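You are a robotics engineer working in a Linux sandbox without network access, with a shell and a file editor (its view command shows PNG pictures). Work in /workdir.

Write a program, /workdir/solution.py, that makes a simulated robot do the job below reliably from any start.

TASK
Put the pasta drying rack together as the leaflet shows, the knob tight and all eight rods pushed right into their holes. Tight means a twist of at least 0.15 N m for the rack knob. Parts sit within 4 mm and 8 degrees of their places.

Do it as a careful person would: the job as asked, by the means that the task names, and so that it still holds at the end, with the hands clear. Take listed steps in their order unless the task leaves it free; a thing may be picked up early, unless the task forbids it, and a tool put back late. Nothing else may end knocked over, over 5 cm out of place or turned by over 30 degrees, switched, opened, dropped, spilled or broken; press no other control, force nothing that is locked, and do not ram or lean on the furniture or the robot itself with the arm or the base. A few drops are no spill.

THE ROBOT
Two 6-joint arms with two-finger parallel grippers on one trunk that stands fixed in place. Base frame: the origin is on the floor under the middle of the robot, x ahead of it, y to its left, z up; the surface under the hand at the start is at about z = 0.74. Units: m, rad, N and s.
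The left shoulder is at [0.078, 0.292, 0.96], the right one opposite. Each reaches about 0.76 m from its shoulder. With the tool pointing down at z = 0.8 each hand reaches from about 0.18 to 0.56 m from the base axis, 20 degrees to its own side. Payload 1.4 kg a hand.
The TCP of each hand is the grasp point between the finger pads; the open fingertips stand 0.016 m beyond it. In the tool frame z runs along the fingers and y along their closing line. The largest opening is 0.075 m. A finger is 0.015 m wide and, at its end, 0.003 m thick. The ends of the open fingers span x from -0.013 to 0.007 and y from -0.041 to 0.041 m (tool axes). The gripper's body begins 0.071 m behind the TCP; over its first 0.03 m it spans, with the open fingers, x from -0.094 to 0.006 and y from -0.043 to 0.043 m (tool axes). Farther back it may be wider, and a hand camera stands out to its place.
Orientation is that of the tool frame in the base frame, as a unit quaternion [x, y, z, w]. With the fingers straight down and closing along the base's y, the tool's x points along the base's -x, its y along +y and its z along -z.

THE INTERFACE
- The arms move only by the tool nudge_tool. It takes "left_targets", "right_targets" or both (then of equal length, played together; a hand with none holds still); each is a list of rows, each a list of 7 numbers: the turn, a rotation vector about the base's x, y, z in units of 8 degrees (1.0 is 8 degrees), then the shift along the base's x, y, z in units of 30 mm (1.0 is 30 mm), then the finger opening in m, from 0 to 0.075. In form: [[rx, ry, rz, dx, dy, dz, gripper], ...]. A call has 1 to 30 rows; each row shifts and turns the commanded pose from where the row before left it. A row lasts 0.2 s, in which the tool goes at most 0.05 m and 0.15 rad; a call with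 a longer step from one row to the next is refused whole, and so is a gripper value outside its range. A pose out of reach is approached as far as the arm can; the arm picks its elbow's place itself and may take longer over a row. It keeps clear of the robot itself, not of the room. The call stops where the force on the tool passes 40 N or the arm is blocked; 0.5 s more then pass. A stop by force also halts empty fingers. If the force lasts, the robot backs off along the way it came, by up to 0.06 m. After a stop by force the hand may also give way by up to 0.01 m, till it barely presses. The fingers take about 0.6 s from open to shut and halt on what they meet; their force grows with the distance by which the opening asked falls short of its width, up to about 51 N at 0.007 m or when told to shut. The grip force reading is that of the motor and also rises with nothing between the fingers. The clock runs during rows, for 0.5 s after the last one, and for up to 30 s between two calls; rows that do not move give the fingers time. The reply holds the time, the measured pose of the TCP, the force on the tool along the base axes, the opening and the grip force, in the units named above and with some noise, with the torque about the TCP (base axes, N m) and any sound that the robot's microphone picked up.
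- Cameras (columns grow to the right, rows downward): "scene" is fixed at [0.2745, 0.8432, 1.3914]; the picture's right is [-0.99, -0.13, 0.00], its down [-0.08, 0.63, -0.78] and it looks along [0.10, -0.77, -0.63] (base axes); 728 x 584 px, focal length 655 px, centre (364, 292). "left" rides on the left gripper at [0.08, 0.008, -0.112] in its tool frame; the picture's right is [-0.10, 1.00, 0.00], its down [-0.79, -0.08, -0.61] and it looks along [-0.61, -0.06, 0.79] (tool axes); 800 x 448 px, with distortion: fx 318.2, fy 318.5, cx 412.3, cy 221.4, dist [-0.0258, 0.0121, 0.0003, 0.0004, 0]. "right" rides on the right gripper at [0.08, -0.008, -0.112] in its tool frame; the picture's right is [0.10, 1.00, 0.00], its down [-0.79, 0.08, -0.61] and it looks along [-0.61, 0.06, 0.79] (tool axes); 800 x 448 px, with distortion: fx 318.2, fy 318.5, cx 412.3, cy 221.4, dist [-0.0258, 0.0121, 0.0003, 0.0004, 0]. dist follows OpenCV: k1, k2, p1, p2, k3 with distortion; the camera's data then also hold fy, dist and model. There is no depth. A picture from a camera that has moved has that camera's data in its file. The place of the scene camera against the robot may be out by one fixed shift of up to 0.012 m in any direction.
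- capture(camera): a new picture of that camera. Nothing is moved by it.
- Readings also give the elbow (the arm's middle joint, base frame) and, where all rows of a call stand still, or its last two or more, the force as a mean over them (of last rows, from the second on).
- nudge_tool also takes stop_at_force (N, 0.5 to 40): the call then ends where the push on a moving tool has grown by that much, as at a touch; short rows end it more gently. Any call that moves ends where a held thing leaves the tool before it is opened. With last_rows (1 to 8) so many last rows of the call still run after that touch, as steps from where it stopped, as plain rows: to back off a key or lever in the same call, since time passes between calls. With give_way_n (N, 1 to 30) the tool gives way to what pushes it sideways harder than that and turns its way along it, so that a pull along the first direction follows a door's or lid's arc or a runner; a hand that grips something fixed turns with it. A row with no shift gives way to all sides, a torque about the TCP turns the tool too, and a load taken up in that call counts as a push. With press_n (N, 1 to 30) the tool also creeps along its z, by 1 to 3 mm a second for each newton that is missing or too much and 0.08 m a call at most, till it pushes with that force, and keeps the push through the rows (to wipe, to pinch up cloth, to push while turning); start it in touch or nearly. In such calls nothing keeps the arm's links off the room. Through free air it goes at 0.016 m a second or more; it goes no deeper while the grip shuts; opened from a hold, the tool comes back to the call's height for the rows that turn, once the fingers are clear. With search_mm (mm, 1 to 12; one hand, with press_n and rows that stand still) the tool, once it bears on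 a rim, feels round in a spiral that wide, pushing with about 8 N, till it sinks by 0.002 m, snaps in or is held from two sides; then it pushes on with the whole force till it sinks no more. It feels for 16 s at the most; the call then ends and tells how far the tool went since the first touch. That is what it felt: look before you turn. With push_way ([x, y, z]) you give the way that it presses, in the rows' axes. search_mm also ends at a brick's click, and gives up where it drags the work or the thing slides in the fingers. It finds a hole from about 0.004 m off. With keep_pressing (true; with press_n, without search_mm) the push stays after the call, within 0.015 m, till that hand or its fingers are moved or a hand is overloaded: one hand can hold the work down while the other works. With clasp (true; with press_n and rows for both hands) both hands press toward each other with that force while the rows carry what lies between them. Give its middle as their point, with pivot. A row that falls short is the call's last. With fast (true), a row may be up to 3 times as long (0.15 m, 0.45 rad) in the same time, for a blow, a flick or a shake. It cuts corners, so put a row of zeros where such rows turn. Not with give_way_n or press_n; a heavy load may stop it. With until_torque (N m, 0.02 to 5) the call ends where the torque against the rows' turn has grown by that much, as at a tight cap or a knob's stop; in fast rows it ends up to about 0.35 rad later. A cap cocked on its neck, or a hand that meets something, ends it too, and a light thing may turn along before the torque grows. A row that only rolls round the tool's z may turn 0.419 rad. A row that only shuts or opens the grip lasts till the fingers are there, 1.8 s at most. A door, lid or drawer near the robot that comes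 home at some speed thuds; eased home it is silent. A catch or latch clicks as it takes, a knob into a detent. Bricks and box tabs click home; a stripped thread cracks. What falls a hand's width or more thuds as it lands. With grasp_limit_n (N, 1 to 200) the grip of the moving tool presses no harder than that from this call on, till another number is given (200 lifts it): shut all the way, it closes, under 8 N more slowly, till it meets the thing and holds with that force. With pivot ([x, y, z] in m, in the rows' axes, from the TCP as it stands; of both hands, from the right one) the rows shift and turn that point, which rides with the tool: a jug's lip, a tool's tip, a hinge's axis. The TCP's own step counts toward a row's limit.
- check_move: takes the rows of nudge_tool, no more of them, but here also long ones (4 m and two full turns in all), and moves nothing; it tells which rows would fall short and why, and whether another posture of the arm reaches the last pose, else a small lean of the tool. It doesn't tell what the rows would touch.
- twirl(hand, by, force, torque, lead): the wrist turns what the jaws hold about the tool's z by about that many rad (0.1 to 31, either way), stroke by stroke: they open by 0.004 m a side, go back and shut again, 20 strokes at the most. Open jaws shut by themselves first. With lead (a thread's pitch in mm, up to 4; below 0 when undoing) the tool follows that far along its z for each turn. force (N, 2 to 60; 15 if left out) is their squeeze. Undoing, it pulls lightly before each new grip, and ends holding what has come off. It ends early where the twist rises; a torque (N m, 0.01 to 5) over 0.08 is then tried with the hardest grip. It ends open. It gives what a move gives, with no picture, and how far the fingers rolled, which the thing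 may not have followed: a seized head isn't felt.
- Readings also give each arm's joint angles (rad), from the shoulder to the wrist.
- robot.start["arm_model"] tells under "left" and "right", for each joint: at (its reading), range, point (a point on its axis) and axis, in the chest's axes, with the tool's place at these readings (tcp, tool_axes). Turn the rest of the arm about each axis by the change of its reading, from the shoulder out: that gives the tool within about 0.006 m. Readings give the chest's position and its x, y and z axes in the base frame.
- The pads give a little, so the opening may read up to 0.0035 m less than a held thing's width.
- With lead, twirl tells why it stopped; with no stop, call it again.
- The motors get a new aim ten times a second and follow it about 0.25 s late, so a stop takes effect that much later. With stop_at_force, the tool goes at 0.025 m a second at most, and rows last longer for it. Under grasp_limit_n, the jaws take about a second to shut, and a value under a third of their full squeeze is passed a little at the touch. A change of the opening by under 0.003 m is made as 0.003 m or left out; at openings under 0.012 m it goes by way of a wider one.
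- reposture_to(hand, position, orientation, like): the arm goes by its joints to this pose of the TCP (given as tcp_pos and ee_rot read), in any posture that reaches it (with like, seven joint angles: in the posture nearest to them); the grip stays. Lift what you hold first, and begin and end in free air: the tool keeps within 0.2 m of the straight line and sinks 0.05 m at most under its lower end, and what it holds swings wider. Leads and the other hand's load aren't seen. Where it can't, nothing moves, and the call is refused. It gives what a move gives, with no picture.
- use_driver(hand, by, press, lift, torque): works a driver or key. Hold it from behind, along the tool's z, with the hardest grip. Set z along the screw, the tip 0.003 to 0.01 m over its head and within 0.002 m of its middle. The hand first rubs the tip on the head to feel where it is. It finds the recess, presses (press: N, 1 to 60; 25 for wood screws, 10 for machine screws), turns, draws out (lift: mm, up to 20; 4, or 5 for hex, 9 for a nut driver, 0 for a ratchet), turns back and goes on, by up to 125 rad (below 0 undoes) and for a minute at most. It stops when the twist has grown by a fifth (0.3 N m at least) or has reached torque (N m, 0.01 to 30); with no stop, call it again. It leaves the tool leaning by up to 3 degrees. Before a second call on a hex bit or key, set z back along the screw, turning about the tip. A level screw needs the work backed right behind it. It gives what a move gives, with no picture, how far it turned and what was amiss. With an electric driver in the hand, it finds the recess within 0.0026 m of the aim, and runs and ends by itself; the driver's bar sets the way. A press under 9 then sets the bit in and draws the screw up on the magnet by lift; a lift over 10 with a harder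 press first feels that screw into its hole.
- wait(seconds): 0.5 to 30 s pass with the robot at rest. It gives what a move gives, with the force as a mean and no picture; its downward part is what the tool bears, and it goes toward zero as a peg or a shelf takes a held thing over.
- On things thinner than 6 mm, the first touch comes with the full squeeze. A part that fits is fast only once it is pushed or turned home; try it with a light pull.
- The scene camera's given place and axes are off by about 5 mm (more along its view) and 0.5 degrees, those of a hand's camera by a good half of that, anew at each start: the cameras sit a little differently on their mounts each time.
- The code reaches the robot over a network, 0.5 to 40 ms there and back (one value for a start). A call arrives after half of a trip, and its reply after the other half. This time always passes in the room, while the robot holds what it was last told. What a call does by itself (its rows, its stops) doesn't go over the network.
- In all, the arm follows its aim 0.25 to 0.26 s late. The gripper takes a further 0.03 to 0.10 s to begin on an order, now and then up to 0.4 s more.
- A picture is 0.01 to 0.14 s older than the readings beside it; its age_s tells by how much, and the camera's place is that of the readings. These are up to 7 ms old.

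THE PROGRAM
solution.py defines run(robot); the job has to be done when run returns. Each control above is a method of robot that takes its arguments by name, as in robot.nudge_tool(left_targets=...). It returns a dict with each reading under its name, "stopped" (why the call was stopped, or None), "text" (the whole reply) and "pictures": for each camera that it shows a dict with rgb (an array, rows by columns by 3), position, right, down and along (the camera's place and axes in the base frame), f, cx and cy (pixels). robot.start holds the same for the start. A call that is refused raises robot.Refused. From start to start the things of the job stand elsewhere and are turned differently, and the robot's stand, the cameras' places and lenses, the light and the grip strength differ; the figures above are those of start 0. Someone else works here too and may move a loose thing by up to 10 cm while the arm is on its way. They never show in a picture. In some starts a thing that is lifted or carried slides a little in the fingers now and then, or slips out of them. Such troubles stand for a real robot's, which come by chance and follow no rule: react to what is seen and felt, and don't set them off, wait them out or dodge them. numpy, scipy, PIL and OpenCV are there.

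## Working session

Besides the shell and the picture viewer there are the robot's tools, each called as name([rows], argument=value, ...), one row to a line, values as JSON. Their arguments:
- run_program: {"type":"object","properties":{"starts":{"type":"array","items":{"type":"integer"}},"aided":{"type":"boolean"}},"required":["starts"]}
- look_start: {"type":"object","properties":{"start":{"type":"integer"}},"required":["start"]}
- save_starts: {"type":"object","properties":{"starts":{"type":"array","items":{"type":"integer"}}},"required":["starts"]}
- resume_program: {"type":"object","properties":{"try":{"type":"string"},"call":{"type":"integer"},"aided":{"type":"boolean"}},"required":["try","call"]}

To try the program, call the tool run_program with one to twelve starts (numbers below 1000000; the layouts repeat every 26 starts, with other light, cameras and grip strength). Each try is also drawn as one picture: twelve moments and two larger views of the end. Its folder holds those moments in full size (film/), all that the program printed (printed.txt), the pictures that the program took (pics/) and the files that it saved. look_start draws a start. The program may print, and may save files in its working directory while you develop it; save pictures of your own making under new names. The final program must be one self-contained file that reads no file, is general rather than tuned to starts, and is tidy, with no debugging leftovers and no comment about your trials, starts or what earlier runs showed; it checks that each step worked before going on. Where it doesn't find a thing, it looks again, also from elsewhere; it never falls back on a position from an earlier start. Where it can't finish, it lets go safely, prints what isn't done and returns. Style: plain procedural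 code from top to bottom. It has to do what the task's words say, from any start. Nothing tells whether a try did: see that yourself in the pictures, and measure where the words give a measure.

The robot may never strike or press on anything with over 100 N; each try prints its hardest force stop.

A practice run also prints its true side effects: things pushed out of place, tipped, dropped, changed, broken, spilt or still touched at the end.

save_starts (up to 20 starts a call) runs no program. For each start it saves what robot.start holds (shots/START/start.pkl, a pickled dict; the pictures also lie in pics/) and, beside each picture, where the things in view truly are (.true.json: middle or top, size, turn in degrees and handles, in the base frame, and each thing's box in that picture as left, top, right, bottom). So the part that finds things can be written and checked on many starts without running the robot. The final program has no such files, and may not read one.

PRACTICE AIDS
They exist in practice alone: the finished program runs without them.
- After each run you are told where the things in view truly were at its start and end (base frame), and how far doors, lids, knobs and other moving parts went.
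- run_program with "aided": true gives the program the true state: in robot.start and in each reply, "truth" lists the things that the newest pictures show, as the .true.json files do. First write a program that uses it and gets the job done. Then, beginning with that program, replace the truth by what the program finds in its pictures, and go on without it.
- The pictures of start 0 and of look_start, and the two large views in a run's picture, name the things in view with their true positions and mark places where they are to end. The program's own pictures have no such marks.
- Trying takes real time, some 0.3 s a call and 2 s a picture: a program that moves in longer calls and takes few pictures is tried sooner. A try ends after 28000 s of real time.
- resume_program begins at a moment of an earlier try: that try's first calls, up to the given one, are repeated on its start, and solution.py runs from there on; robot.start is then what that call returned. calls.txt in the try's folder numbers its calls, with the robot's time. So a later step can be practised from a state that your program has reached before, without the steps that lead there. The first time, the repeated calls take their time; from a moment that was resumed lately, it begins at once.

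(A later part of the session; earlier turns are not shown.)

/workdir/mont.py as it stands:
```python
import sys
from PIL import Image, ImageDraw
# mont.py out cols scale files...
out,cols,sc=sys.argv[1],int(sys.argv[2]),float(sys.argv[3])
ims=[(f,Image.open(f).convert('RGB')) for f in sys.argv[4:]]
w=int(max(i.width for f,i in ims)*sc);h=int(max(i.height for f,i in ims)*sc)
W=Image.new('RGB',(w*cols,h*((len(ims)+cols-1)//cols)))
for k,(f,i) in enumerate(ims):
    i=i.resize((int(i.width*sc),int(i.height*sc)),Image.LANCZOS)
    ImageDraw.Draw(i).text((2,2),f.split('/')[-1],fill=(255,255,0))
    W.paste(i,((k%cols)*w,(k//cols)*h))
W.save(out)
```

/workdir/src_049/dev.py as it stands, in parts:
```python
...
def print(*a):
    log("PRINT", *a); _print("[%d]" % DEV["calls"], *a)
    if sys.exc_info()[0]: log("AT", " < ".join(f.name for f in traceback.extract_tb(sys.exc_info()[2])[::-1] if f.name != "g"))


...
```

run_program(starts=[208,209,210,211,212,213,214,215,216,217,218,219])

```text
start 208: the program ran to its end; ended at 878 s after 591 calls; force stops 0; side effects: none; picture: runs/051_start208/film.png
truly, at the start (base frame, m): lower foot bar middle [0.451, 0.032, 0.754], turned -89.0 degrees; upper foot bar middle [0.254, -0.001, 0.754], turned 103.0 degrees; rack post middle [0.493, 0.236, 0.753], turned -76.0 degrees; red hub middle [0.571, 0.059, 0.752], turned -180.0 degrees; white spacer middle [0.557, -0.266, 0.757], turned 160.0 degrees; green hub middle [0.369, 0.117, 0.752], turned 152.0 degrees; drying rod middle [0.384, 0.4, 0.759], turned -77.0 degrees; drying rod middle [0.425, 0.41, 0.759], turned -77.0 degrees; drying rod middle [0.466, 0.42, 0.759], turned -77.0 degrees; drying rod middle [0.507, 0.429, 0.759], turned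 -77.0 degrees; drying rod middle [0.336, -0.217, 0.759], turned -86.0 degrees; drying rod middle [0.378, -0.214, 0.759], turned -86.0 degrees; drying rod middle [0.421, -0.211, 0.759], turned -86.0 degrees; drying rod middle [0.463, -0.209, 0.759], turned -86.0 degrees; rack knob middle [0.573, -0.055, 0.756], turned -94.0 degrees; rod rest middle [0.4, -0.213, 0.75], turned -86.0 degrees
truly, at the end (base frame, m): lower foot bar middle [0.387, -0.002, 0.754], turned -133.0 degrees; upper foot bar middle [0.387, -0.002, 0.754], turned 137.0 degrees; rack post middle [0.387, -0.002, 0.876], turned -44.0 degrees; red hub middle [0.387, -0.002, 0.93], turned -134.0 degrees; white spacer middle [0.387, -0.002, 0.959], turned -44.0 degrees; green hub middle [0.387, -0.002, 0.988], turned -179.0 degrees; drying rod middle [0.329, -0.059, 0.926], turned -137.0 degrees; drying rod middle [0.444, -0.06, 0.926], turned 135.0 degrees; drying rod middle [0.468, 0.0, 0.984], turned -178.0 degrees; drying rod middle [0.386, 0.079, 0.985], turned -89.0 degrees; drying rod middle [0.444, 0.055, 0.926], turned 45.0 degrees; drying rod middle [0.306, -0.005, 0.984], turned -178.0 degrees; drying rod middle [0.329, 0.054, 0.926], turned 136.0 degrees; drying rod middle [0.388, -0.083, 0.985], turned -90.0 degrees; rack knob middle [0.387, -0.002, 1.016], turned -28.0 degrees; rod rest middle [0.446, 0.415, 0.75], turned -77.0 degrees
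Setback: the rack has not turned as it should
The rack is together, its knob tight and its eight rods home.

start 209: the program ran to its end; ended at 857 s after 603 calls; force stops 0; side effects: none; picture: runs/051_start209/film.png
truly, at the start (base frame, m): lower foot bar middle [0.412, 0.089, 0.754], turned 94.0 degrees; upper foot bar middle [0.327, 0.03, 0.754], turned -90.0 degrees; rack post middle [0.388, 0.266, 0.753], turned -91.0 degrees; red hub middle [0.292, -0.14, 0.752], turned 172.0 degrees; white spacer middle [0.505, -0.027, 0.757], turned 60.0 degrees; green hub middle [0.548, -0.142, 0.752], turned -143.0 degrees; drying rod middle [0.299, 0.436, 0.759], turned -124.0 degrees; drying rod middle [0.334, 0.412, 0.759], turned -124.0 degrees; drying rod middle [0.369, 0.388, 0.759], turned -124.0 degrees; drying rod middle [0.404, 0.364, 0.759], turned -124.0 degrees; drying rod middle [0.29, -0.281, 0.759], turned -94.0 degrees; drying rod middle [0.332, -0.284, 0.759], turned -94.0 degrees; drying rod middle [0.375, -0.286, 0.759], turned -94.0 degrees; drying rod middle [0.417, -0.289, 0.759], turned -94.0 degrees; rack knob middle [0.641, -0.115, 0.756], turned 172.0 degrees; rod rest middle [0.351, 0.4, 0.75], turned -124.0 degrees
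truly, at the end (base frame, m): lower foot bar middle [0.394, -0.021, 0.754], turned 136.0 degrees; upper foot bar middle [0.395, -0.021, 0.754], turned -134.0 degrees; rack post middle [0.395, -0.02, 0.876], turned -45.0 degrees; red hub middle [0.394, -0.021, 0.93], turned -45.0 degrees; white spacer middle [0.394, -0.021, 0.959], turned 135.0 degrees; green hub middle [0.394, -0.021, 0.988], turned -90.0 degrees; drying rod middle [0.336, -0.076, 0.926], turned -137.0 degrees; drying rod middle [0.45, -0.08, 0.926], turned -47.0 degrees; drying rod middle [0.475, -0.02, 0.984], turned 1.0 degrees; drying rod middle [0.394, 0.06, 0.985], turned 90.0 degrees; drying rod middle [0.337, 0.036, 0.926], turned 135.0 degrees; drying rod middle [0.452, 0.037, 0.926], turned 45.0 degrees; drying rod middle [0.313, -0.021, 0.984], turned -180.0 degrees; drying rod middle [0.394, -0.101, 0.985], turned -90.0 degrees; rack knob middle [0.395, -0.02, 1.016], turned 150.0 degrees; rod rest middle [0.349, 0.402, 0.75], turned -125.0 degrees
The rack is together, its knob tight and its eight rods home.

start 210: the program ran to its end; ended at 878 s after 596 calls; force stops 0; side effects: none; picture: runs/051_start210/film.png
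truly, at the start (base frame, m): lower foot bar middle [0.445, 0.007, 0.754], turned 61.0 degrees; upper foot bar middle [0.32, -0.129, 0.754], turned -96.0 degrees; rack post middle [0.488, 0.188, 0.753], turned -96.0 degrees; red hub middle [0.597, -0.168, 0.752], turned -103.0 degrees; white spacer middle [0.4, -0.234, 0.757], turned 22.0 degrees; green hub middle [0.586, -0.06, 0.752], turned -176.0 degrees; drying rod middle [0.346, 0.4, 0.759], turned -112.0 degrees; drying rod middle [0.385, 0.384, 0.759], turned -112.0 degrees; drying rod middle [0.424, 0.368, 0.759], turned -112.0 degrees; drying rod middle [0.463, 0.352, 0.759], turned -112.0 degrees; drying rod middle [0.357, -0.386, 0.759], turned -77.0 degrees; drying rod middle [0.398, -0.376, 0.759], turned -77.0 degrees; drying rod middle [0.44, -0.367, 0.759], turned -77.0 degrees; drying rod middle [0.481, -0.357, 0.759], turned -77.0 degrees; rack knob middle [0.645, -0.238, 0.756], turned 5.0 degrees; rod rest middle [0.405, 0.376, 0.75], turned -112.0 degrees
truly, at the end (base frame, m): lower foot bar middle [0.42, 0.026, 0.754], turned 45.0 degrees; upper foot bar middle [0.42, 0.026, 0.754], turned -44.0 degrees; rack post middle [0.42, 0.026, 0.876], turned -45.0 degrees; red hub middle [0.421, 0.026, 0.93], turned 44.0 degrees; white spacer middle [0.421, 0.026, 0.959], turned 134.0 degrees; green hub middle [0.421, 0.026, 0.988], turned -89.0 degrees; drying rod middle [0.361, -0.028, 0.926], turned -138.0 degrees; drying rod middle [0.474, -0.034, 0.926], turned -49.0 degrees; drying rod middle [0.501, 0.024, 0.984], turned -2.0 degrees; drying rod middle [0.419, 0.107, 0.985], turned 91.0 degrees; drying rod middle [0.477, 0.085, 0.926], turned -133.0 degrees; drying rod middle [0.362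, 0.083, 0.926], turned -44.0 degrees; drying rod middle [0.34, 0.022, 0.984], turned 3.0 degrees; drying rod middle [0.421, -0.055, 0.985], turned 90.0 degrees; rack knob middle [0.42, 0.026, 1.016], turned 98.0 degrees; rod rest middle [0.402, 0.377, 0.75], turned -112.0 degrees
The rack is together, its knob tight and its eight rods home.

start 211: the program ran to its end; ended at 848 s after 586 calls; force stops 0; side effects: none; picture: runs/051_start211/film.png
truly, at the start (base frame, m): lower foot bar middle [0.5, 0.038, 0.754], turned -6.0 degrees; upper foot bar middle [0.325, -0.072, 0.754], turned 82.0 degrees; rack post middle [0.536, 0.122, 0.753], turned -95.0 degrees; red hub middle [0.468, -0.213, 0.752], turned -93.0 degrees; white spacer middle [0.695, -0.236, 0.757], turned 167.0 degrees; green hub middle [0.613, -0.061, 0.752], turned -156.0 degrees; drying rod middle [0.39, 0.345, 0.759], turned -100.0 degrees; drying rod middle [0.431, 0.337, 0.759], turned -100.0 degrees; drying rod middle [0.473, 0.33, 0.759], turned -100.0 degrees; drying rod middle [0.515, 0.323, 0.759], turned -100.0 degrees; drying rod middle [0.434, -0.408, 0.759], turned -122.0 degrees; drying rod middle [0.47, -0.43, 0.759], turned -122.0 degrees; drying rod middle [0.506, -0.453, 0.759], turned -122.0 degrees; drying rod middle [0.542, -0.475, 0.759], turned -122.0 degrees; rack knob middle [0.538, -0.243, 0.756], turned -18.0 degrees; rod rest middle [0.488, -0.441, 0.75], turned -122.0 degrees
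truly, at the end (base frame, m): lower foot bar middle [0.44, 0.001, 0.754], turned 46.0 degrees; upper foot bar middle [0.44, 0.001, 0.754], turned 136.0 degrees; rack post middle [0.44, 0.001, 0.876], turned -45.0 degrees; red hub middle [0.44, 0.001, 0.93], turned 45.0 degrees; white spacer middle [0.44, 0.001, 0.959], turned -45.0 degrees; green hub middle [0.44, 0.001, 0.988], turned -90.0 degrees; drying rod middle [0.38, -0.053, 0.926], turned -138.0 degrees; drying rod middle [0.495, -0.058, 0.926], turned -48.0 degrees; drying rod middle [0.521, 0.0, 0.984], turned 0.0 degrees; drying rod middle [0.44, 0.082, 0.985], turned 90.0 degrees; drying rod middle [0.496, 0.06, 0.926], turned 47.0 degrees; drying rod middle [0.381, 0.057, 0.926], turned 137.0 degrees; drying rod middle [0.359, 0.002, 0.984], turned 179.0 degrees; drying rod middle [0.44, -0.079, 0.985], turned -90.0 degrees; rack knob middle [0.44, 0.001, 1.016], turned 59.0 degrees; rod rest middle [0.45, 0.334, 0.75], turned -100.0 degrees
The rack is together, its knob tight and its eight rods home.

start 212: the program ran to its end; ended at 838 s after 571 calls; force stops 0; side effects: none; picture: runs/051_start212/film.png
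truly, at the start (base frame, m): lower foot bar middle [0.507, -0.07, 0.754], turned -83.0 degrees; upper foot bar middle [0.367, -0.021, 0.754], turned -91.0 degrees; rack post middle [0.456, 0.168, 0.753], turned -76.0 degrees; red hub middle [0.494, -0.268, 0.752], turned -145.0 degrees; white spacer middle [0.692, -0.365, 0.757], turned 123.0 degrees; green hub middle [0.616, 0.0, 0.752], turned 20.0 degrees; drying rod middle [0.446, 0.339, 0.759], turned -101.0 degrees; drying rod middle [0.487, 0.331, 0.759], turned -101.0 degrees; drying rod middle [0.529, 0.322, 0.759], turned -101.0 degrees; drying rod middle [0.57, 0.314, 0.759], turned -101.0 degrees; drying rod middle [0.367, -0.448, 0.759], turned -81.0 degrees; drying rod middle [0.408, -0.441, 0.759], turned -81.0 degrees; drying rod middle [0.45, -0.434, 0.759], turned -81.0 degrees; drying rod middle [0.492, -0.428, 0.759], turned -81.0 degrees; rack knob middle [0.579, -0.146, 0.756], turned 156.0 degrees; rod rest middle [0.429, -0.438, 0.75], turned -81.0 degrees
truly, at the end (base frame, m): lower foot bar middle [0.414, 0.007, 0.754], turned -44.0 degrees; upper foot bar middle [0.414, 0.007, 0.754], turned -134.0 degrees; rack post middle [0.414, 0.007, 0.876], turned -45.0 degrees; red hub middle [0.414, 0.007, 0.93], turned 45.0 degrees; white spacer middle [0.414, 0.007, 0.959], turned -135.0 degrees; green hub middle [0.414, 0.007, 0.988], turned 180.0 degrees; drying rod middle [0.355, -0.049, 0.926], turned -137.0 degrees; drying rod middle [0.468, -0.053, 0.926], turned -49.0 degrees; drying rod middle [0.494, 0.003, 0.984], turned -4.0 degrees; drying rod middle [0.414, 0.088, 0.985], turned 90.0 degrees; drying rod middle [0.47, 0.065, 0.926], turned -134.0 degrees; drying rod middle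 [0.356, 0.064, 0.926], turned -45.0 degrees; drying rod middle [0.333, 0.006, 0.984], turned 1.0 degrees; drying rod middle [0.413, -0.074, 0.985], turned 89.0 degrees; rack knob middle [0.414, 0.007, 1.016], turned -132.0 degrees; rod rest middle [0.427, -0.438, 0.75], turned -81.0 degrees
The rack is together, its knob tight and its eight rods home.

start 213: the program ran to its end; ended at 904 s after 625 calls; force stops 0; side effects: none; picture: runs/051_start213/film.png
truly, at the start (base frame, m): lower foot bar middle [0.491, -0.12, 0.754], turned 92.0 degrees; upper foot bar middle [0.405, -0.113, 0.754], turned -94.0 degrees; rack post middle [0.513, 0.175, 0.753], turned -101.0 degrees; red hub middle [0.573, 0.038, 0.752], turned 134.0 degrees; white spacer middle [0.571, -0.115, 0.757], turned -55.0 degrees; green hub middle [0.752, -0.314, 0.752], turned -91.0 degrees; drying rod middle [0.503, 0.368, 0.759], turned -125.0 degrees; drying rod middle [0.538, 0.343, 0.759], turned -125.0 degrees; drying rod middle [0.573, 0.319, 0.759], turned -125.0 degrees; drying rod middle [0.607, 0.294, 0.759], turned -125.0 degrees; drying rod middle [0.366, -0.428, 0.759], turned -93.0 degrees; drying rod middle [0.407, -0.43, 0.759], turned -93.0 degrees; drying rod middle [0.45, -0.432, 0.759], turned -93.0 degrees; drying rod middle [0.492, -0.434, 0.759], turned -93.0 degrees; rack knob middle [0.554, -0.348, 0.756], turned 5.0 degrees; rod rest middle [0.429, -0.431, 0.75], turned -93.0 degrees
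truly, at the end (base frame, m): lower foot bar middle [0.437, 0.029, 0.754], turned 137.0 degrees; upper foot bar middle [0.437, 0.029, 0.754], turned -133.0 degrees; rack post middle [0.437, 0.029, 0.876], turned -44.0 degrees; red hub middle [0.437, 0.029, 0.93], turned -135.0 degrees; white spacer middle [0.437, 0.029, 0.959], turned 45.0 degrees; green hub middle [0.437, 0.029, 0.988], turned 0.0 degrees; drying rod middle [0.378, -0.027, 0.926], turned -137.0 degrees; drying rod middle [0.493, -0.03, 0.926], turned -47.0 degrees; drying rod middle [0.518, 0.026, 0.984], turned -3.0 degrees; drying rod middle [0.436, 0.11, 0.985], turned 90.0 degrees; drying rod middle [0.493, 0.088, 0.926], turned -133.0 degrees; drying rod middle [0.379, 0.085, 0.926], turned -44.0 degrees; drying rod middle [0.356, 0.029, 0.984], turned 0.0 degrees; drying rod middle [0.437, -0.052, 0.985], turned 90.0 degrees; rack knob middle [0.437, 0.029, 1.016], turned 111.0 degrees; rod rest middle [0.428, -0.431, 0.75], turned -93.0 degrees
Setback: a move was stopped: stopped in row 4 (right hand): the held thing left the tool; the commanded pose is now the measured one
The rack is together, its knob tight and its eight rods home.

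start 214: the program ran to its end; ended at 844 s after 571 calls; force stops 0; side effects: none; picture: runs/051_start214/film.png
truly, at the start (base frame, m): lower foot bar middle [0.552, 0.181, 0.754], turned 9.0 degrees; upper foot bar middle [0.394, -0.008, 0.754], turned 81.0 degrees; rack post middle [0.447, 0.251, 0.753], turned -90.0 degrees; red hub middle [0.672, -0.251, 0.752], turned 58.0 degrees; white spacer middle [0.268, -0.198, 0.757], turned 85.0 degrees; green hub middle [0.653, 0.059, 0.752], turned 59.0 degrees; drying rod middle [0.469, 0.352, 0.759], turned -70.0 degrees; drying rod middle [0.508, 0.366, 0.759], turned -70.0 degrees; drying rod middle [0.549, 0.38, 0.759], turned -70.0 degrees; drying rod middle [0.588, 0.394, 0.759], turned -70.0 degrees; drying rod middle [0.341, -0.352, 0.759], turned -85.0 degrees; drying rod middle [0.382, -0.348, 0.759], turned -85.0 degrees; drying rod middle [0.425, -0.345, 0.759], turned -85.0 degrees; drying rod middle [0.467, -0.341, 0.759], turned -85.0 degrees; rack knob middle [0.563, -0.132, 0.756], turned 12.0 degrees; rod rest middle [0.529, 0.373, 0.75], turned -70.0 degrees
truly, at the end (base frame, m): lower foot bar middle [0.431, 0.018, 0.754], turned 137.0 degrees; upper foot bar middle [0.431, 0.018, 0.754], turned 47.0 degrees; rack post middle [0.432, 0.018, 0.876], turned -44.0 degrees; red hub middle [0.431, 0.018, 0.93], turned -134.0 degrees; white spacer middle [0.431, 0.018, 0.959], turned -134.0 degrees; green hub middle [0.431, 0.019, 0.988], turned -179.0 degrees; drying rod middle [0.375, -0.04, 0.926], turned 46.0 degrees; drying rod middle [0.489, -0.038, 0.926], turned 135.0 degrees; drying rod middle [0.512, 0.019, 0.984], turned 180.0 degrees; drying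 rod middle [0.43, 0.099, 0.985], turned -89.0 degrees; drying rod middle [0.486, 0.078, 0.926], turned -131.0 degrees; drying rod middle [0.375, 0.077, 0.926], turned -47.0 degrees; drying rod middle [0.35, 0.016, 0.984], turned 2.0 degrees; drying rod middle [0.432, -0.062, 0.985], turned 90.0 degrees; rack knob middle [0.432, 0.018, 1.016], turned 87.0 degrees; rod rest middle [0.4, -0.347, 0.75], turned -86.0 degrees
The rack is together, its knob tight and its eight rods home.

start 215: the program ran to its end; ended at 841 s after 581 calls; force stops 0; side effects: none; picture: runs/051_start215/film.png
truly, at the start (base frame, m): lower foot bar middle [0.572, 0.023, 0.754], turned 2.0 degrees; upper foot bar middle [0.478, 0.137, 0.754], turned 1.0 degrees; rack post middle [0.403, 0.233, 0.753], turned -104.0 degrees; red hub middle [0.616, -0.122, 0.752], turned -57.0 degrees; white spacer middle [0.387, -0.095, 0.757], turned 171.0 degrees; green hub middle [0.753, -0.257, 0.752], turned -123.0 degrees; drying rod middle [0.361, 0.394, 0.759], turned -103.0 degrees; drying rod middle [0.402, 0.385, 0.759], turned -103.0 degrees; drying rod middle [0.444, 0.376, 0.759], turned -103.0 degrees; drying rod middle [0.485, 0.366, 0.759], turned -103.0 degrees; drying rod middle [0.433, -0.31, 0.759], turned -87.0 degrees; drying rod middle [0.475, -0.308, 0.759], turned -87.0 degrees; drying rod middle [0.518, -0.306, 0.759], turned -87.0 degrees; drying rod middle [0.56, -0.305, 0.759], turned -87.0 degrees; rack knob middle [0.634, -0.224, 0.756], turned -101.0 degrees; rod rest middle [0.497, -0.307, 0.75], turned -87.0 degrees
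truly, at the end (base frame, m): lower foot bar middle [0.414, 0.021, 0.754], turned 136.0 degrees; upper foot bar middle [0.414, 0.021, 0.754], turned 47.0 degrees; rack post middle [0.414, 0.021, 0.876], turned -44.0 degrees; red hub middle [0.414, 0.021, 0.93], turned 46.0 degrees; white spacer middle [0.414, 0.021, 0.959], turned -44.0 degrees; green hub middle [0.414, 0.021, 0.988], turned 1.0 degrees; drying rod middle [0.356, -0.035, 0.926], turned -136.0 degrees; drying rod middle [0.472, -0.036, 0.926], turned -45.0 degrees; drying rod middle [0.495, 0.02, 0.984], turned -2.0 degrees; drying rod middle [0.413, 0.102, 0.985], turned 91.0 degrees; drying rod middle [0.469, 0.081, 0.926], turned -132.0 degrees; drying rod middle [0.355, 0.076, 0.926], turned -42.0 degrees; drying rod middle [0.333, 0.02, 0.984], turned 1.0 degrees; drying rod middle [0.415, -0.059, 0.985], turned 91.0 degrees; rack knob middle [0.414, 0.021, 1.016], turned 5.0 degrees; rod rest middle [0.424, 0.38, 0.75], turned -103.0 degrees
The rack is together, its knob tight and its eight rods home.

start 216: the program ran to its end; ended at 887 s after 629 calls; force stops 0; side effects: none; picture: runs/051_start216/film.png
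truly, at the start (base frame, m): lower foot bar middle [0.594, 0.026, 0.754], turned -166.0 degrees; upper foot bar middle [0.402, 0.05, 0.754], turned -98.0 degrees; rack post middle [0.503, 0.235, 0.753], turned -103.0 degrees; red hub middle [0.506, -0.154, 0.752], turned 35.0 degrees; white spacer middle [0.49, -0.067, 0.757], turned -55.0 degrees; green hub middle [0.628, -0.189, 0.752], turned -33.0 degrees; drying rod middle [0.41, 0.403, 0.759], turned -103.0 degrees; drying rod middle [0.451, 0.394, 0.759], turned -103.0 degrees; drying rod middle [0.493, 0.384, 0.759], turned -103.0 degrees; drying rod middle [0.534, 0.375, 0.759], turned -103.0 degrees; drying rod middle [0.377, -0.316, 0.759], turned -115.0 degrees; drying rod middle [0.415, -0.334, 0.759], turned -115.0 degrees; drying rod middle [0.453, -0.352, 0.759], turned -115.0 degrees; drying rod middle [0.491, -0.37, 0.759], turned -115.0 degrees; rack knob middle [0.634, -0.344, 0.756], turned 130.0 degrees; rod rest middle [0.434, -0.343, 0.75], turned -115.0 degrees
truly, at the end (base frame, m): lower foot bar middle [0.407, 0.012, 0.754], turned -42.0 degrees; upper foot bar middle [0.407, 0.012, 0.754], turned 48.0 degrees; rack post middle [0.407, 0.012, 0.876], turned -42.0 degrees; red hub middle [0.407, 0.013, 0.93], turned 138.0 degrees; white spacer middle [0.407, 0.012, 0.959], turned 47.0 degrees; green hub middle [0.407, 0.012, 0.988], turned 93.0 degrees; drying rod middle [0.351, -0.046, 0.926], turned -135.0 degrees; drying rod middle [0.466, -0.043, 0.926], turned -44.0 degrees; drying rod middle [0.488, 0.015, 0.984], turned 1.0 degrees; drying rod middle [0.404, 0.093, 0.985], turned 92.0 degrees; drying rod middle [0.461, 0.074, 0.926], turned 49.0 degrees; drying rod middle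 [0.347, 0.067, 0.926], turned 138.0 degrees; drying rod middle [0.326, 0.008, 0.984], turned -177.0 degrees; drying rod middle [0.411, -0.069, 0.984], turned -87.0 degrees; rack knob middle [0.407, 0.012, 1.016], turned -112.0 degrees; rod rest middle [0.434, -0.343, 0.75], turned -115.0 degrees
The rack is together, its knob tight and its eight rods home.

start 217: the program ran to its end; ended at 908 s after 604 calls; force stops 0; side effects: none; picture: runs/051_start217/film.png
truly, at the start (base frame, m): lower foot bar middle [0.37, -0.069, 0.754], turned 95.0 degrees; upper foot bar middle [0.5, -0.058, 0.754], turned -81.0 degrees; rack post middle [0.462, 0.11, 0.753], turned -91.0 degrees; red hub middle [0.395, -0.318, 0.752], turned -85.0 degrees; white spacer middle [0.703, -0.057, 0.757], turned 160.0 degrees; green hub middle [0.626, -0.214, 0.752], turned -157.0 degrees; drying rod middle [0.468, 0.246, 0.759], turned -70.0 degrees; drying rod middle [0.507, 0.26, 0.759], turned -70.0 degrees; drying rod middle [0.548, 0.274, 0.759], turned -70.0 degrees; drying rod middle [0.587, 0.288, 0.759], turned -70.0 degrees; drying rod middle [0.409, -0.513, 0.759], turned -56.0 degrees; drying rod middle [0.444, -0.489, 0.759], turned -56.0 degrees; drying rod middle [0.48, -0.465, 0.759], turned -56.0 degrees; drying rod middle [0.514, -0.442, 0.759], turned -56.0 degrees; rack knob middle [0.644, -0.321, 0.756], turned 136.0 degrees; rod rest middle [0.527, 0.267, 0.75], turned -70.0 degrees
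truly, at the end (base frame, m): lower foot bar middle [0.415, -0.014, 0.754], turned 137.0 degrees; upper foot bar middle [0.415, -0.014, 0.754], turned -133.0 degrees; rack post middle [0.415, -0.014, 0.876], turned -44.0 degrees; red hub middle [0.415, -0.014, 0.93], turned 47.0 degrees; white spacer middle [0.415, -0.014, 0.959], turned -134.0 degrees; green hub middle [0.415, -0.014, 0.988], turned -89.0 degrees; drying rod middle [0.358, -0.072, 0.926], turned 45.0 degrees; drying rod middle [0.472, -0.072, 0.926], turned 134.0 degrees; drying rod middle [0.496, -0.016, 0.984], turned 178.0 degrees; drying rod middle [0.414, 0.067, 0.984], turned -89.0 degrees; drying rod middle [0.469, 0.047, 0.926], turned -131.0 degrees; drying rod middle [0.355, 0.04, 0.926], turned -42.0 degrees; drying rod middle [0.334, -0.019, 0.984], turned 5.0 degrees; drying rod middle [0.417, -0.095, 0.985], turned 91.0 degrees; rack knob middle [0.415, -0.014, 1.016], turned -137.0 degrees; rod rest middle [0.461, -0.477, 0.75], turned -56.0 degrees
Setback: the upper foot bar is not where it was
The rack is together, its knob tight and its eight rods home.

start 218: the program ran to its end; ended at 914 s after 634 calls; force stops 0; side effects: none; picture: runs/051_start218/film.png
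truly, at the start (base frame, m): lower foot bar middle [0.535, 0.069, 0.754], turned -91.0 degrees; upper foot bar middle [0.426, 0.059, 0.754], turned 77.0 degrees; rack post middle [0.535, 0.243, 0.753], turned -90.0 degrees; red hub middle [0.641, 0.089, 0.752], turned 99.0 degrees; white spacer middle [0.341, -0.234, 0.757], turned -48.0 degrees; green hub middle [0.672, -0.226, 0.752], turned 43.0 degrees; drying rod middle [0.473, 0.395, 0.759], turned -112.0 degrees; drying rod middle [0.512, 0.379, 0.759], turned -112.0 degrees; drying rod middle [0.552, 0.363, 0.759], turned -112.0 degrees; drying rod middle [0.591, 0.347, 0.759], turned -112.0 degrees; drying rod middle [0.419, -0.239, 0.759], turned -100.0 degrees; drying rod middle [0.46, -0.246, 0.759], turned -100.0 degrees; drying rod middle [0.502, -0.253, 0.759], turned -100.0 degrees; drying rod middle [0.544, -0.26, 0.759], turned -100.0 degrees; rack knob middle [0.639, -0.029, 0.756], turned 6.0 degrees; rod rest middle [0.481, -0.249, 0.75], turned -100.0 degrees
truly, at the end (base frame, m): lower foot bar middle [0.438, 0.017, 0.754], turned 137.0 degrees; upper foot bar middle [0.438, 0.018, 0.754], turned -132.0 degrees; rack post middle [0.438, 0.018, 0.876], turned -44.0 degrees; red hub middle [0.438, 0.018, 0.93], turned 135.0 degrees; white spacer middle [0.438, 0.018, 0.959], turned 46.0 degrees; green hub middle [0.438, 0.018, 0.988], turned 91.0 degrees; drying rod middle [0.379, -0.038, 0.926], turned -137.0 degrees; drying rod middle [0.498, -0.037, 0.926], turned -42.0 degrees; drying rod middle [0.519, 0.018, 0.984], turned 0.0 degrees; drying rod middle [0.437, 0.099, 0.985], turned 90.0 degrees; drying rod middle [0.495, 0.076, 0.926], turned 45.0 degrees; drying rod middle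 [0.379, 0.073, 0.926], turned 137.0 degrees; drying rod middle [0.357, 0.017, 0.984], turned -180.0 degrees; drying rod middle [0.438, -0.063, 0.985], turned -90.0 degrees; rack knob middle [0.438, 0.018, 1.016], turned 62.0 degrees; rod rest middle [0.534, 0.37, 0.75], turned -112.0 degrees
Setback: a move was stopped: stopped in row 4 (left hand): the held thing left the tool; the commanded pose is now the measured one
Setback: the rack post does not sit in its place
The rack is together, its knob tight and its eight rods home.

start 219: the program ran to its end; ended at 917 s after 609 calls; force stops 0; side effects: none; picture: runs/051_start219/film.png
truly, at the start (base frame, m): lower foot bar middle [0.507, -0.181, 0.754], turned 175.0 degrees; upper foot bar middle [0.446, -0.071, 0.754], turned -9.0 degrees; rack post middle [0.5, 0.084, 0.753], turned -91.0 degrees; red hub middle [0.35, -0.294, 0.752], turned 108.0 degrees; white spacer middle [0.346, -0.442, 0.757], turned -148.0 degrees; green hub middle [0.325, -0.176, 0.752], turned -138.0 degrees; drying rod middle [0.448, 0.27, 0.759], turned -117.0 degrees; drying rod middle [0.486, 0.252, 0.759], turned -117.0 degrees; drying rod middle [0.524, 0.232, 0.759], turned -117.0 degrees; drying rod middle [0.562, 0.214, 0.759], turned -117.0 degrees; drying rod middle [0.43, -0.458, 0.759], turned -85.0 degrees; drying rod middle [0.472, -0.455, 0.759], turned -85.0 degrees; drying rod middle [0.515, -0.451, 0.759], turned -85.0 degrees; drying rod middle [0.557, -0.448, 0.759], turned -85.0 degrees; rack knob middle [0.666, -0.314, 0.756], turned 59.0 degrees; rod rest middle [0.494, -0.453, 0.75], turned -85.0 degrees
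truly, at the end (base frame, m): lower foot bar middle [0.414, 0.004, 0.754], turned -44.0 degrees; upper foot bar middle [0.414, 0.004, 0.754], turned 47.0 degrees; rack post middle [0.414, 0.004, 0.876], turned 45.0 degrees; red hub middle [0.414, 0.004, 0.93], turned -45.0 degrees; white spacer middle [0.414, 0.004, 0.959], turned 45.0 degrees; green hub middle [0.414, 0.004, 0.988], turned 0.0 degrees; drying rod middle [0.355, -0.052, 0.926], turned -137.0 degrees; drying rod middle [0.47, -0.054, 0.926], turned -47.0 degrees; drying rod middle [0.495, 0.004, 0.984], turned 0.0 degrees; drying rod middle [0.414, 0.085, 0.985], turned 90.0 degrees; drying rod middle [0.469, 0.064, 0.926], turned -132.0 degrees; drying rod middle [0.355, 0.06, 0.926], turned -43.0 degrees; drying rod middle [0.333, 0.004, 0.984], turned 0.0 degrees; drying rod middle [0.413, -0.077, 0.985], turned 89.0 degrees; rack knob middle [0.414, 0.004, 1.016], turned 146.0 degrees; rod rest middle [0.491, -0.453, 0.75], turned -86.0 degrees
Setback: the upper foot bar is not where it was
The rack is together, its knob tight and its eight rods home.
```

View /workdir/runs/051_start208/film.png

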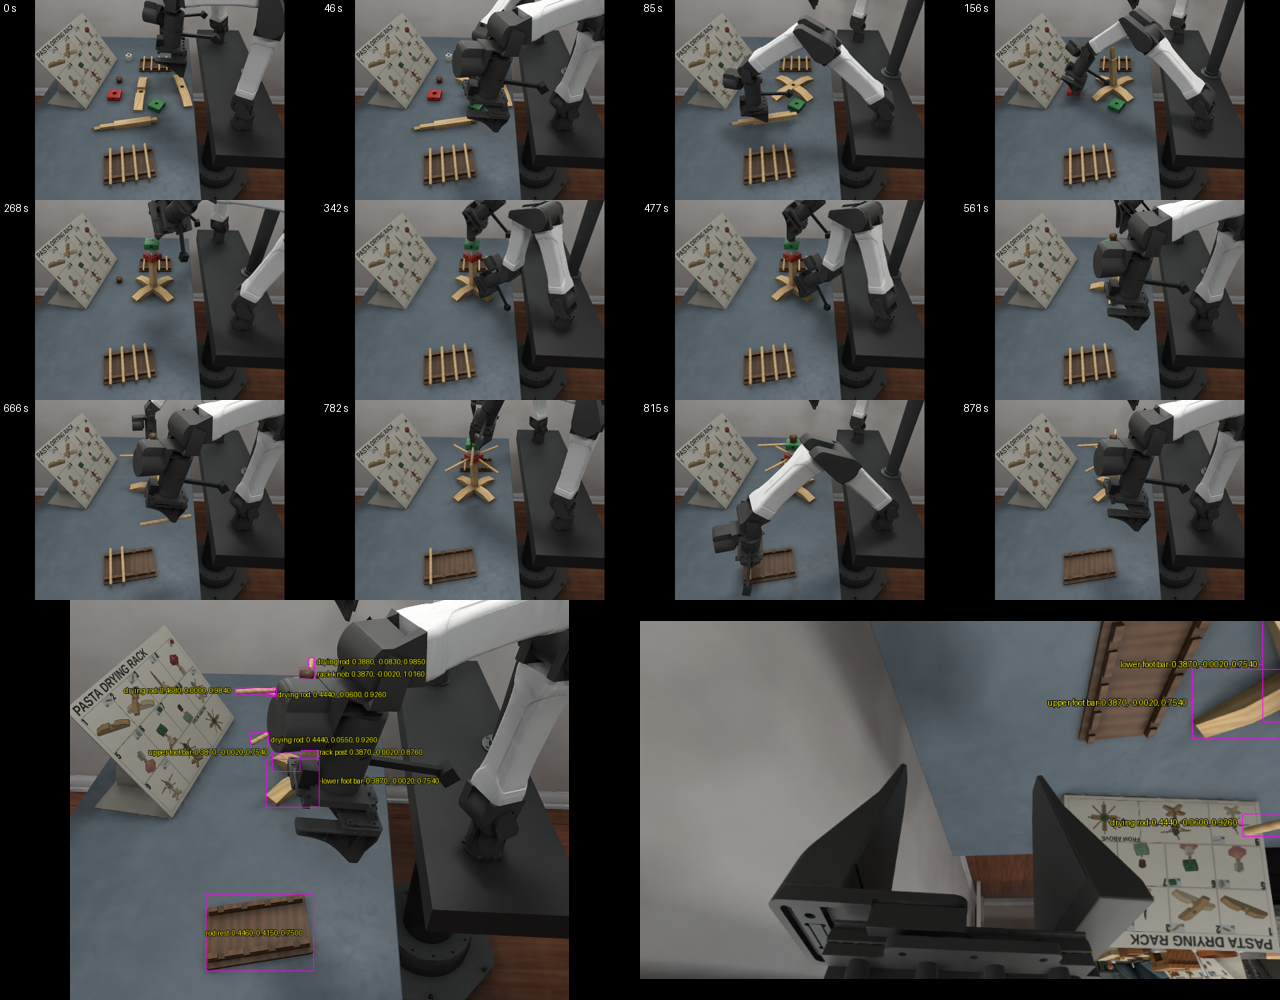

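```bash
cd /workdir; cp solution.py tmp/solution_051.py; ls runs/051_start208 runs/051_start208/film; for s in 208 213 218; do echo == $s; grep -v -E "s (capture|nudge_tool)$" runs/051_start$s/calls.txt | cut -c1-170 | head; done
```

```text
runs/051_start208:
calls.txt
film
film.png
pics
printed.txt
solution.py

runs/051_start208/film:
00_0s.png
01_46s.png
02_85s.png
03_156s.png
04_268s.png
05_342s.png
06_477s.png
07_561s.png
08_666s.png
09_782s.png
10_815s.png
11_878s.png
== 208
== 213
== 218
```

```bash
cd /workdir; f=""; for s in $(seq 208 219); do p=$(ls runs/051_start$s/pics/*.png | sort -t/ -k4 -n | tail -1); cp $p tmp/end_$s.png; f="$f tmp/end_$s.png"; done; python3 mont.py tmp/ends.png 3 0.8 $f
```

```text
(no output)
```

View /workdir/tmp/ends.png

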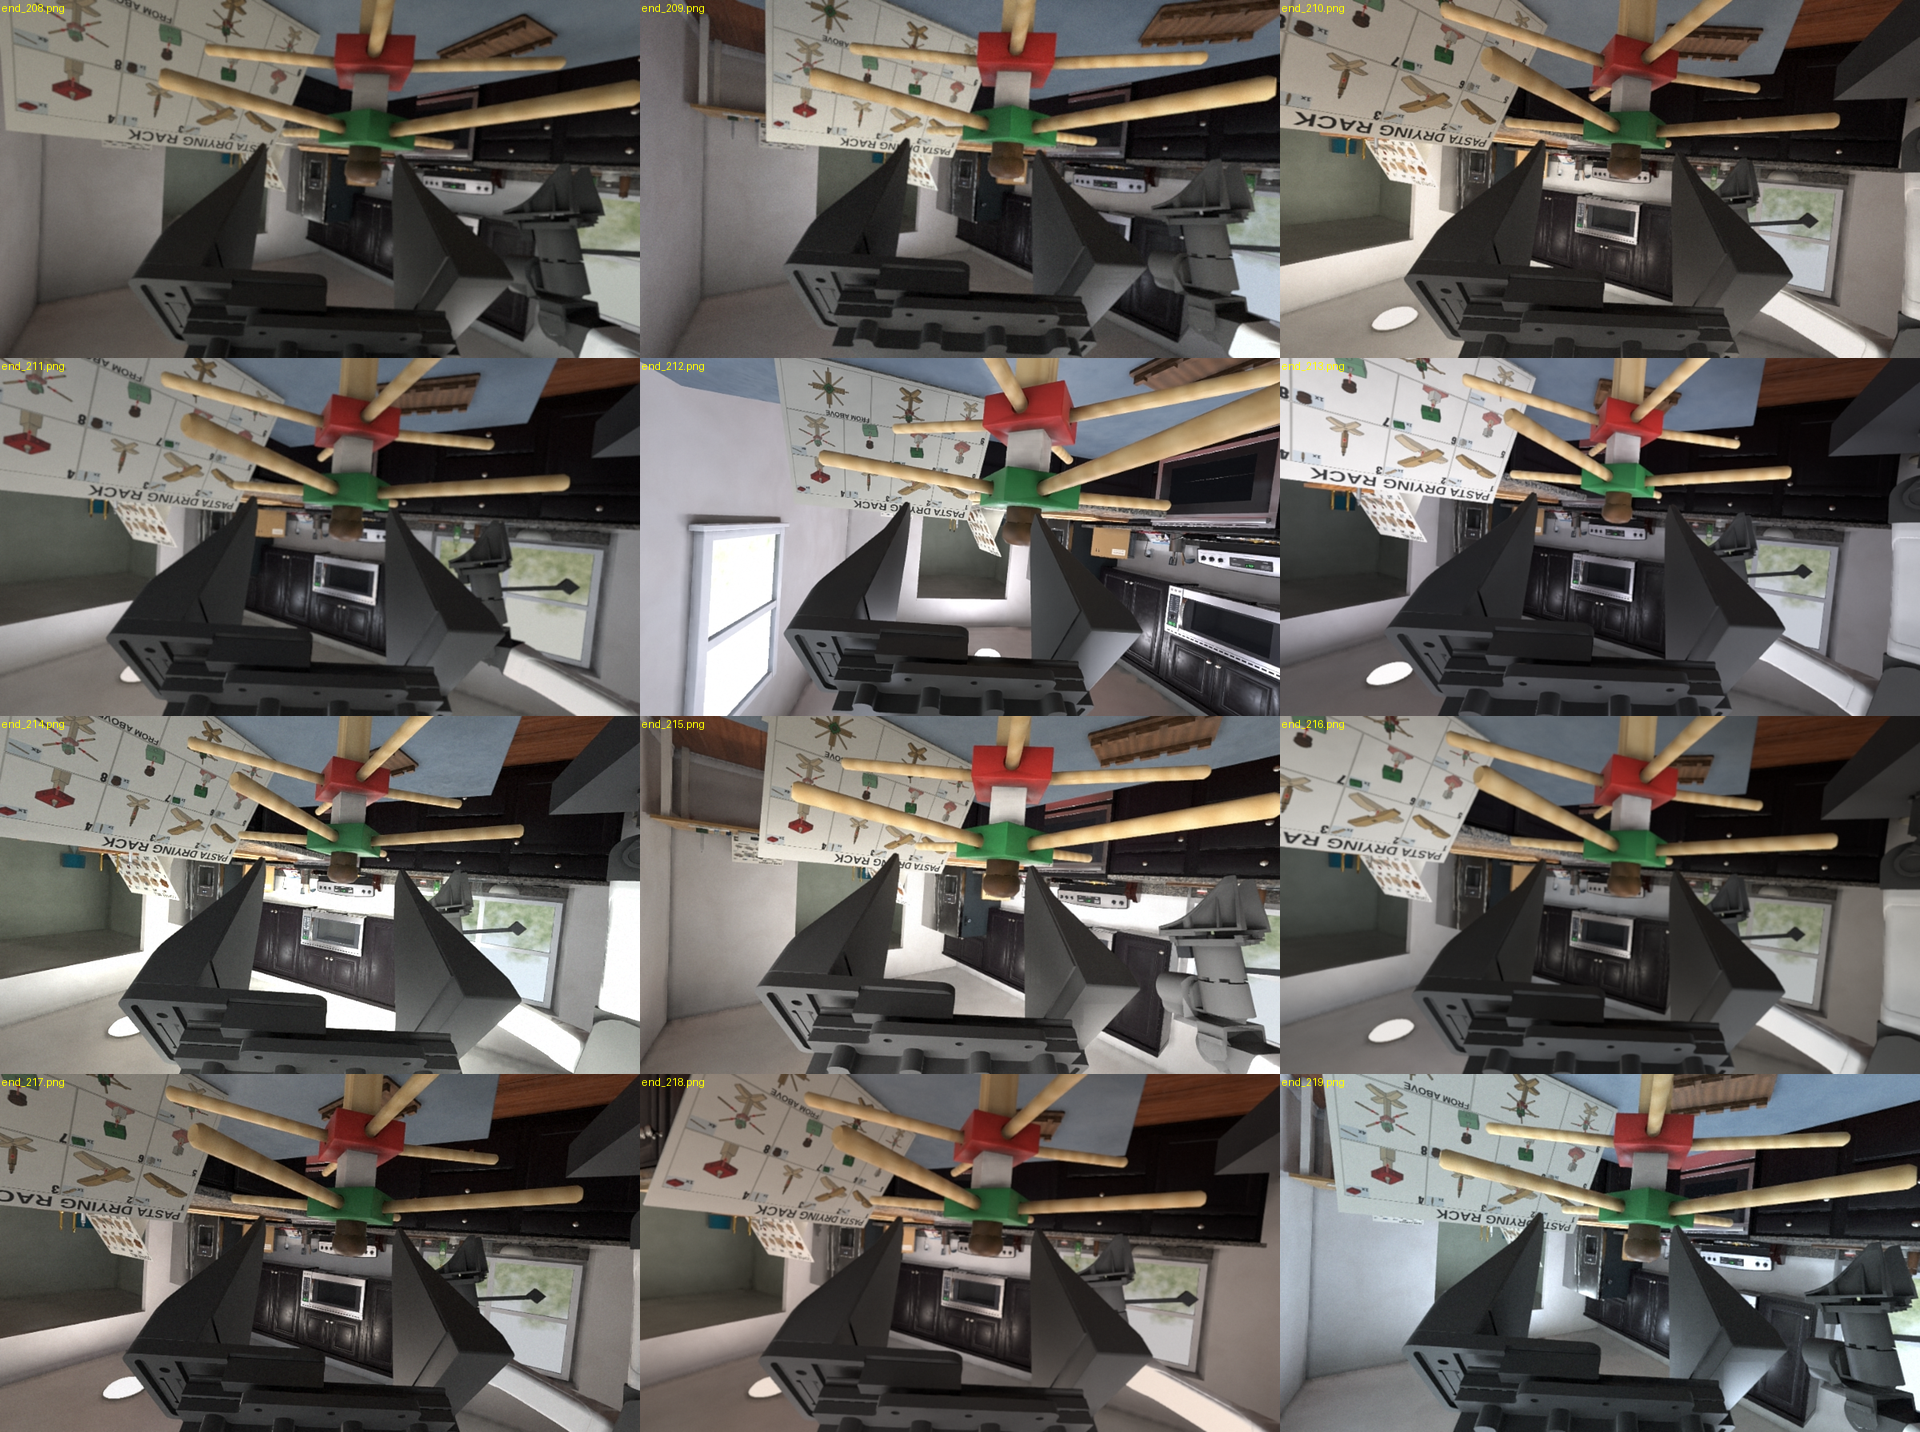

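```bash
cd /workdir; cat > tmp/picl.py <<'E'
import sys,glob
run=sys.argv[1]; a,b=float(sys.argv[2]),float(sys.argv[3])
caps=[l.split()[:2] for l in open('/workdir/runs/%s/calls.txt'%run) if l.strip().endswith('capture')]
files=[f for f in sorted(glob.glob('/workdir/runs/%s/pics/*.png'%run),key=lambda f:int(f.split('/')[-1].split('_')[0])) if '/000_' not in f]
caps=caps[-len(files):]
print(' '.join('%s@%s'%(f.split('/')[-1][:-4],t) for (c,t),f in zip(caps,files) if a<=float(t)<=b))
E
python3 tmp/picl.py 051_start218 0 260; ls runs/051_start218/film; ls runs/051_start218/pics/*.png | wc -l; grep -c capture runs/051_start218/calls.txt
```

```text
003_left@10.3 005_right@13.9 006_scene@14.7 008_left@17.7 011_right@20.6 012_scene@21.1 013_scene@23.1 017_left@28.5 023_left@34.2 026_left@40.8 032_left@46.2 033_scene@46.5 036_left@53.0 044_left@60.2 045_scene@60.5 048_left@65.7 054_left@70.9 055_scene@71.3 057_left@75.0 063_left@81.2 064_scene@81.4 067_left@86.4 069_right@90.1 070_left@90.5 073_right@92.1 074_left@92.3 076_right@93.5 077_left@93.7 083_right@99.2 084_left@99.6 085_scene@99.8 089_left@106.1 097_left@112.9 098_right@114.6 099_scene@116.1 101_left@119.1 107_left@124.3 109_left@126.5 115_left@131.7 116_scene@132.1 118_left@134.2 125_left@140.3 126_scene@140.5 128_left@145.5 131_right@148.9 132_left@149.2 134_right@150.9 135_left@151.2 139_right@153.6 140_left@153.8 142_right@156.7 143_left@157.0 146_right@157.9 147_left@158.1 155_right@165.9 156_left@166.2 157_left@166.6 158_right@168.5 159_scene@169.0 160_scene@169.4 164_left@179.8 171_left@187.1 172_scene@187.3 174_left@191.5 176_right@195.1 177_left@195.3 179_right@197.1 180_left@197.3 183_right@198.2 184_left@198.4 195_right@211.6 196_left@211.8 197_scene@212.0 200_left@221.9 207_left@228.5 208_scene@228.8 210_left@232.3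 212_right@236.0 213_left@236.2 215_right@237.9 216_left@238.1 221_right@241.0 222_left@241.2 226_right@244.1 227_left@244.2 237_right@255.9 238_left@256.2 239_scene@256.5
00_0s.png
01_59s.png
02_113s.png
03_180s.png
04_286s.png
05_376s.png
06_522s.png
07_629s.png
08_767s.png
09_822s.png
10_857s.png
11_914s.png
217
214
```

```bash
cd /workdir/runs/051_start218/pics; python3 /workdir/mont.py /workdir/tmp/m218.png 3 0.8 142_right.png 146_right.png 147_left.png 155_right.png 156_left.png 158_right.png 159_scene.png 160_scene.png 172_scene.png 2>&1 | tail -2; sed -n 144,160p ../calls.txt | tr '\n' ';'
```

```text
144 183.6 s nudge_tool;145 184.3 s nudge_tool;146 185.7 s nudge_tool;147 187.1 s nudge_tool;148 187.1 s capture;149 187.3 s capture;150 191.4 s nudge_tool;151 191.5 s capture;152 195.1 s nudge_tool;153 195.1 s capture;154 195.3 s capture;155 197.0 s nudge_tool;156 197.1 s capture;157 197.3 s capture;158 198.2 s nudge_tool;159 198.2 s capture;160 198.4 s capture;
```

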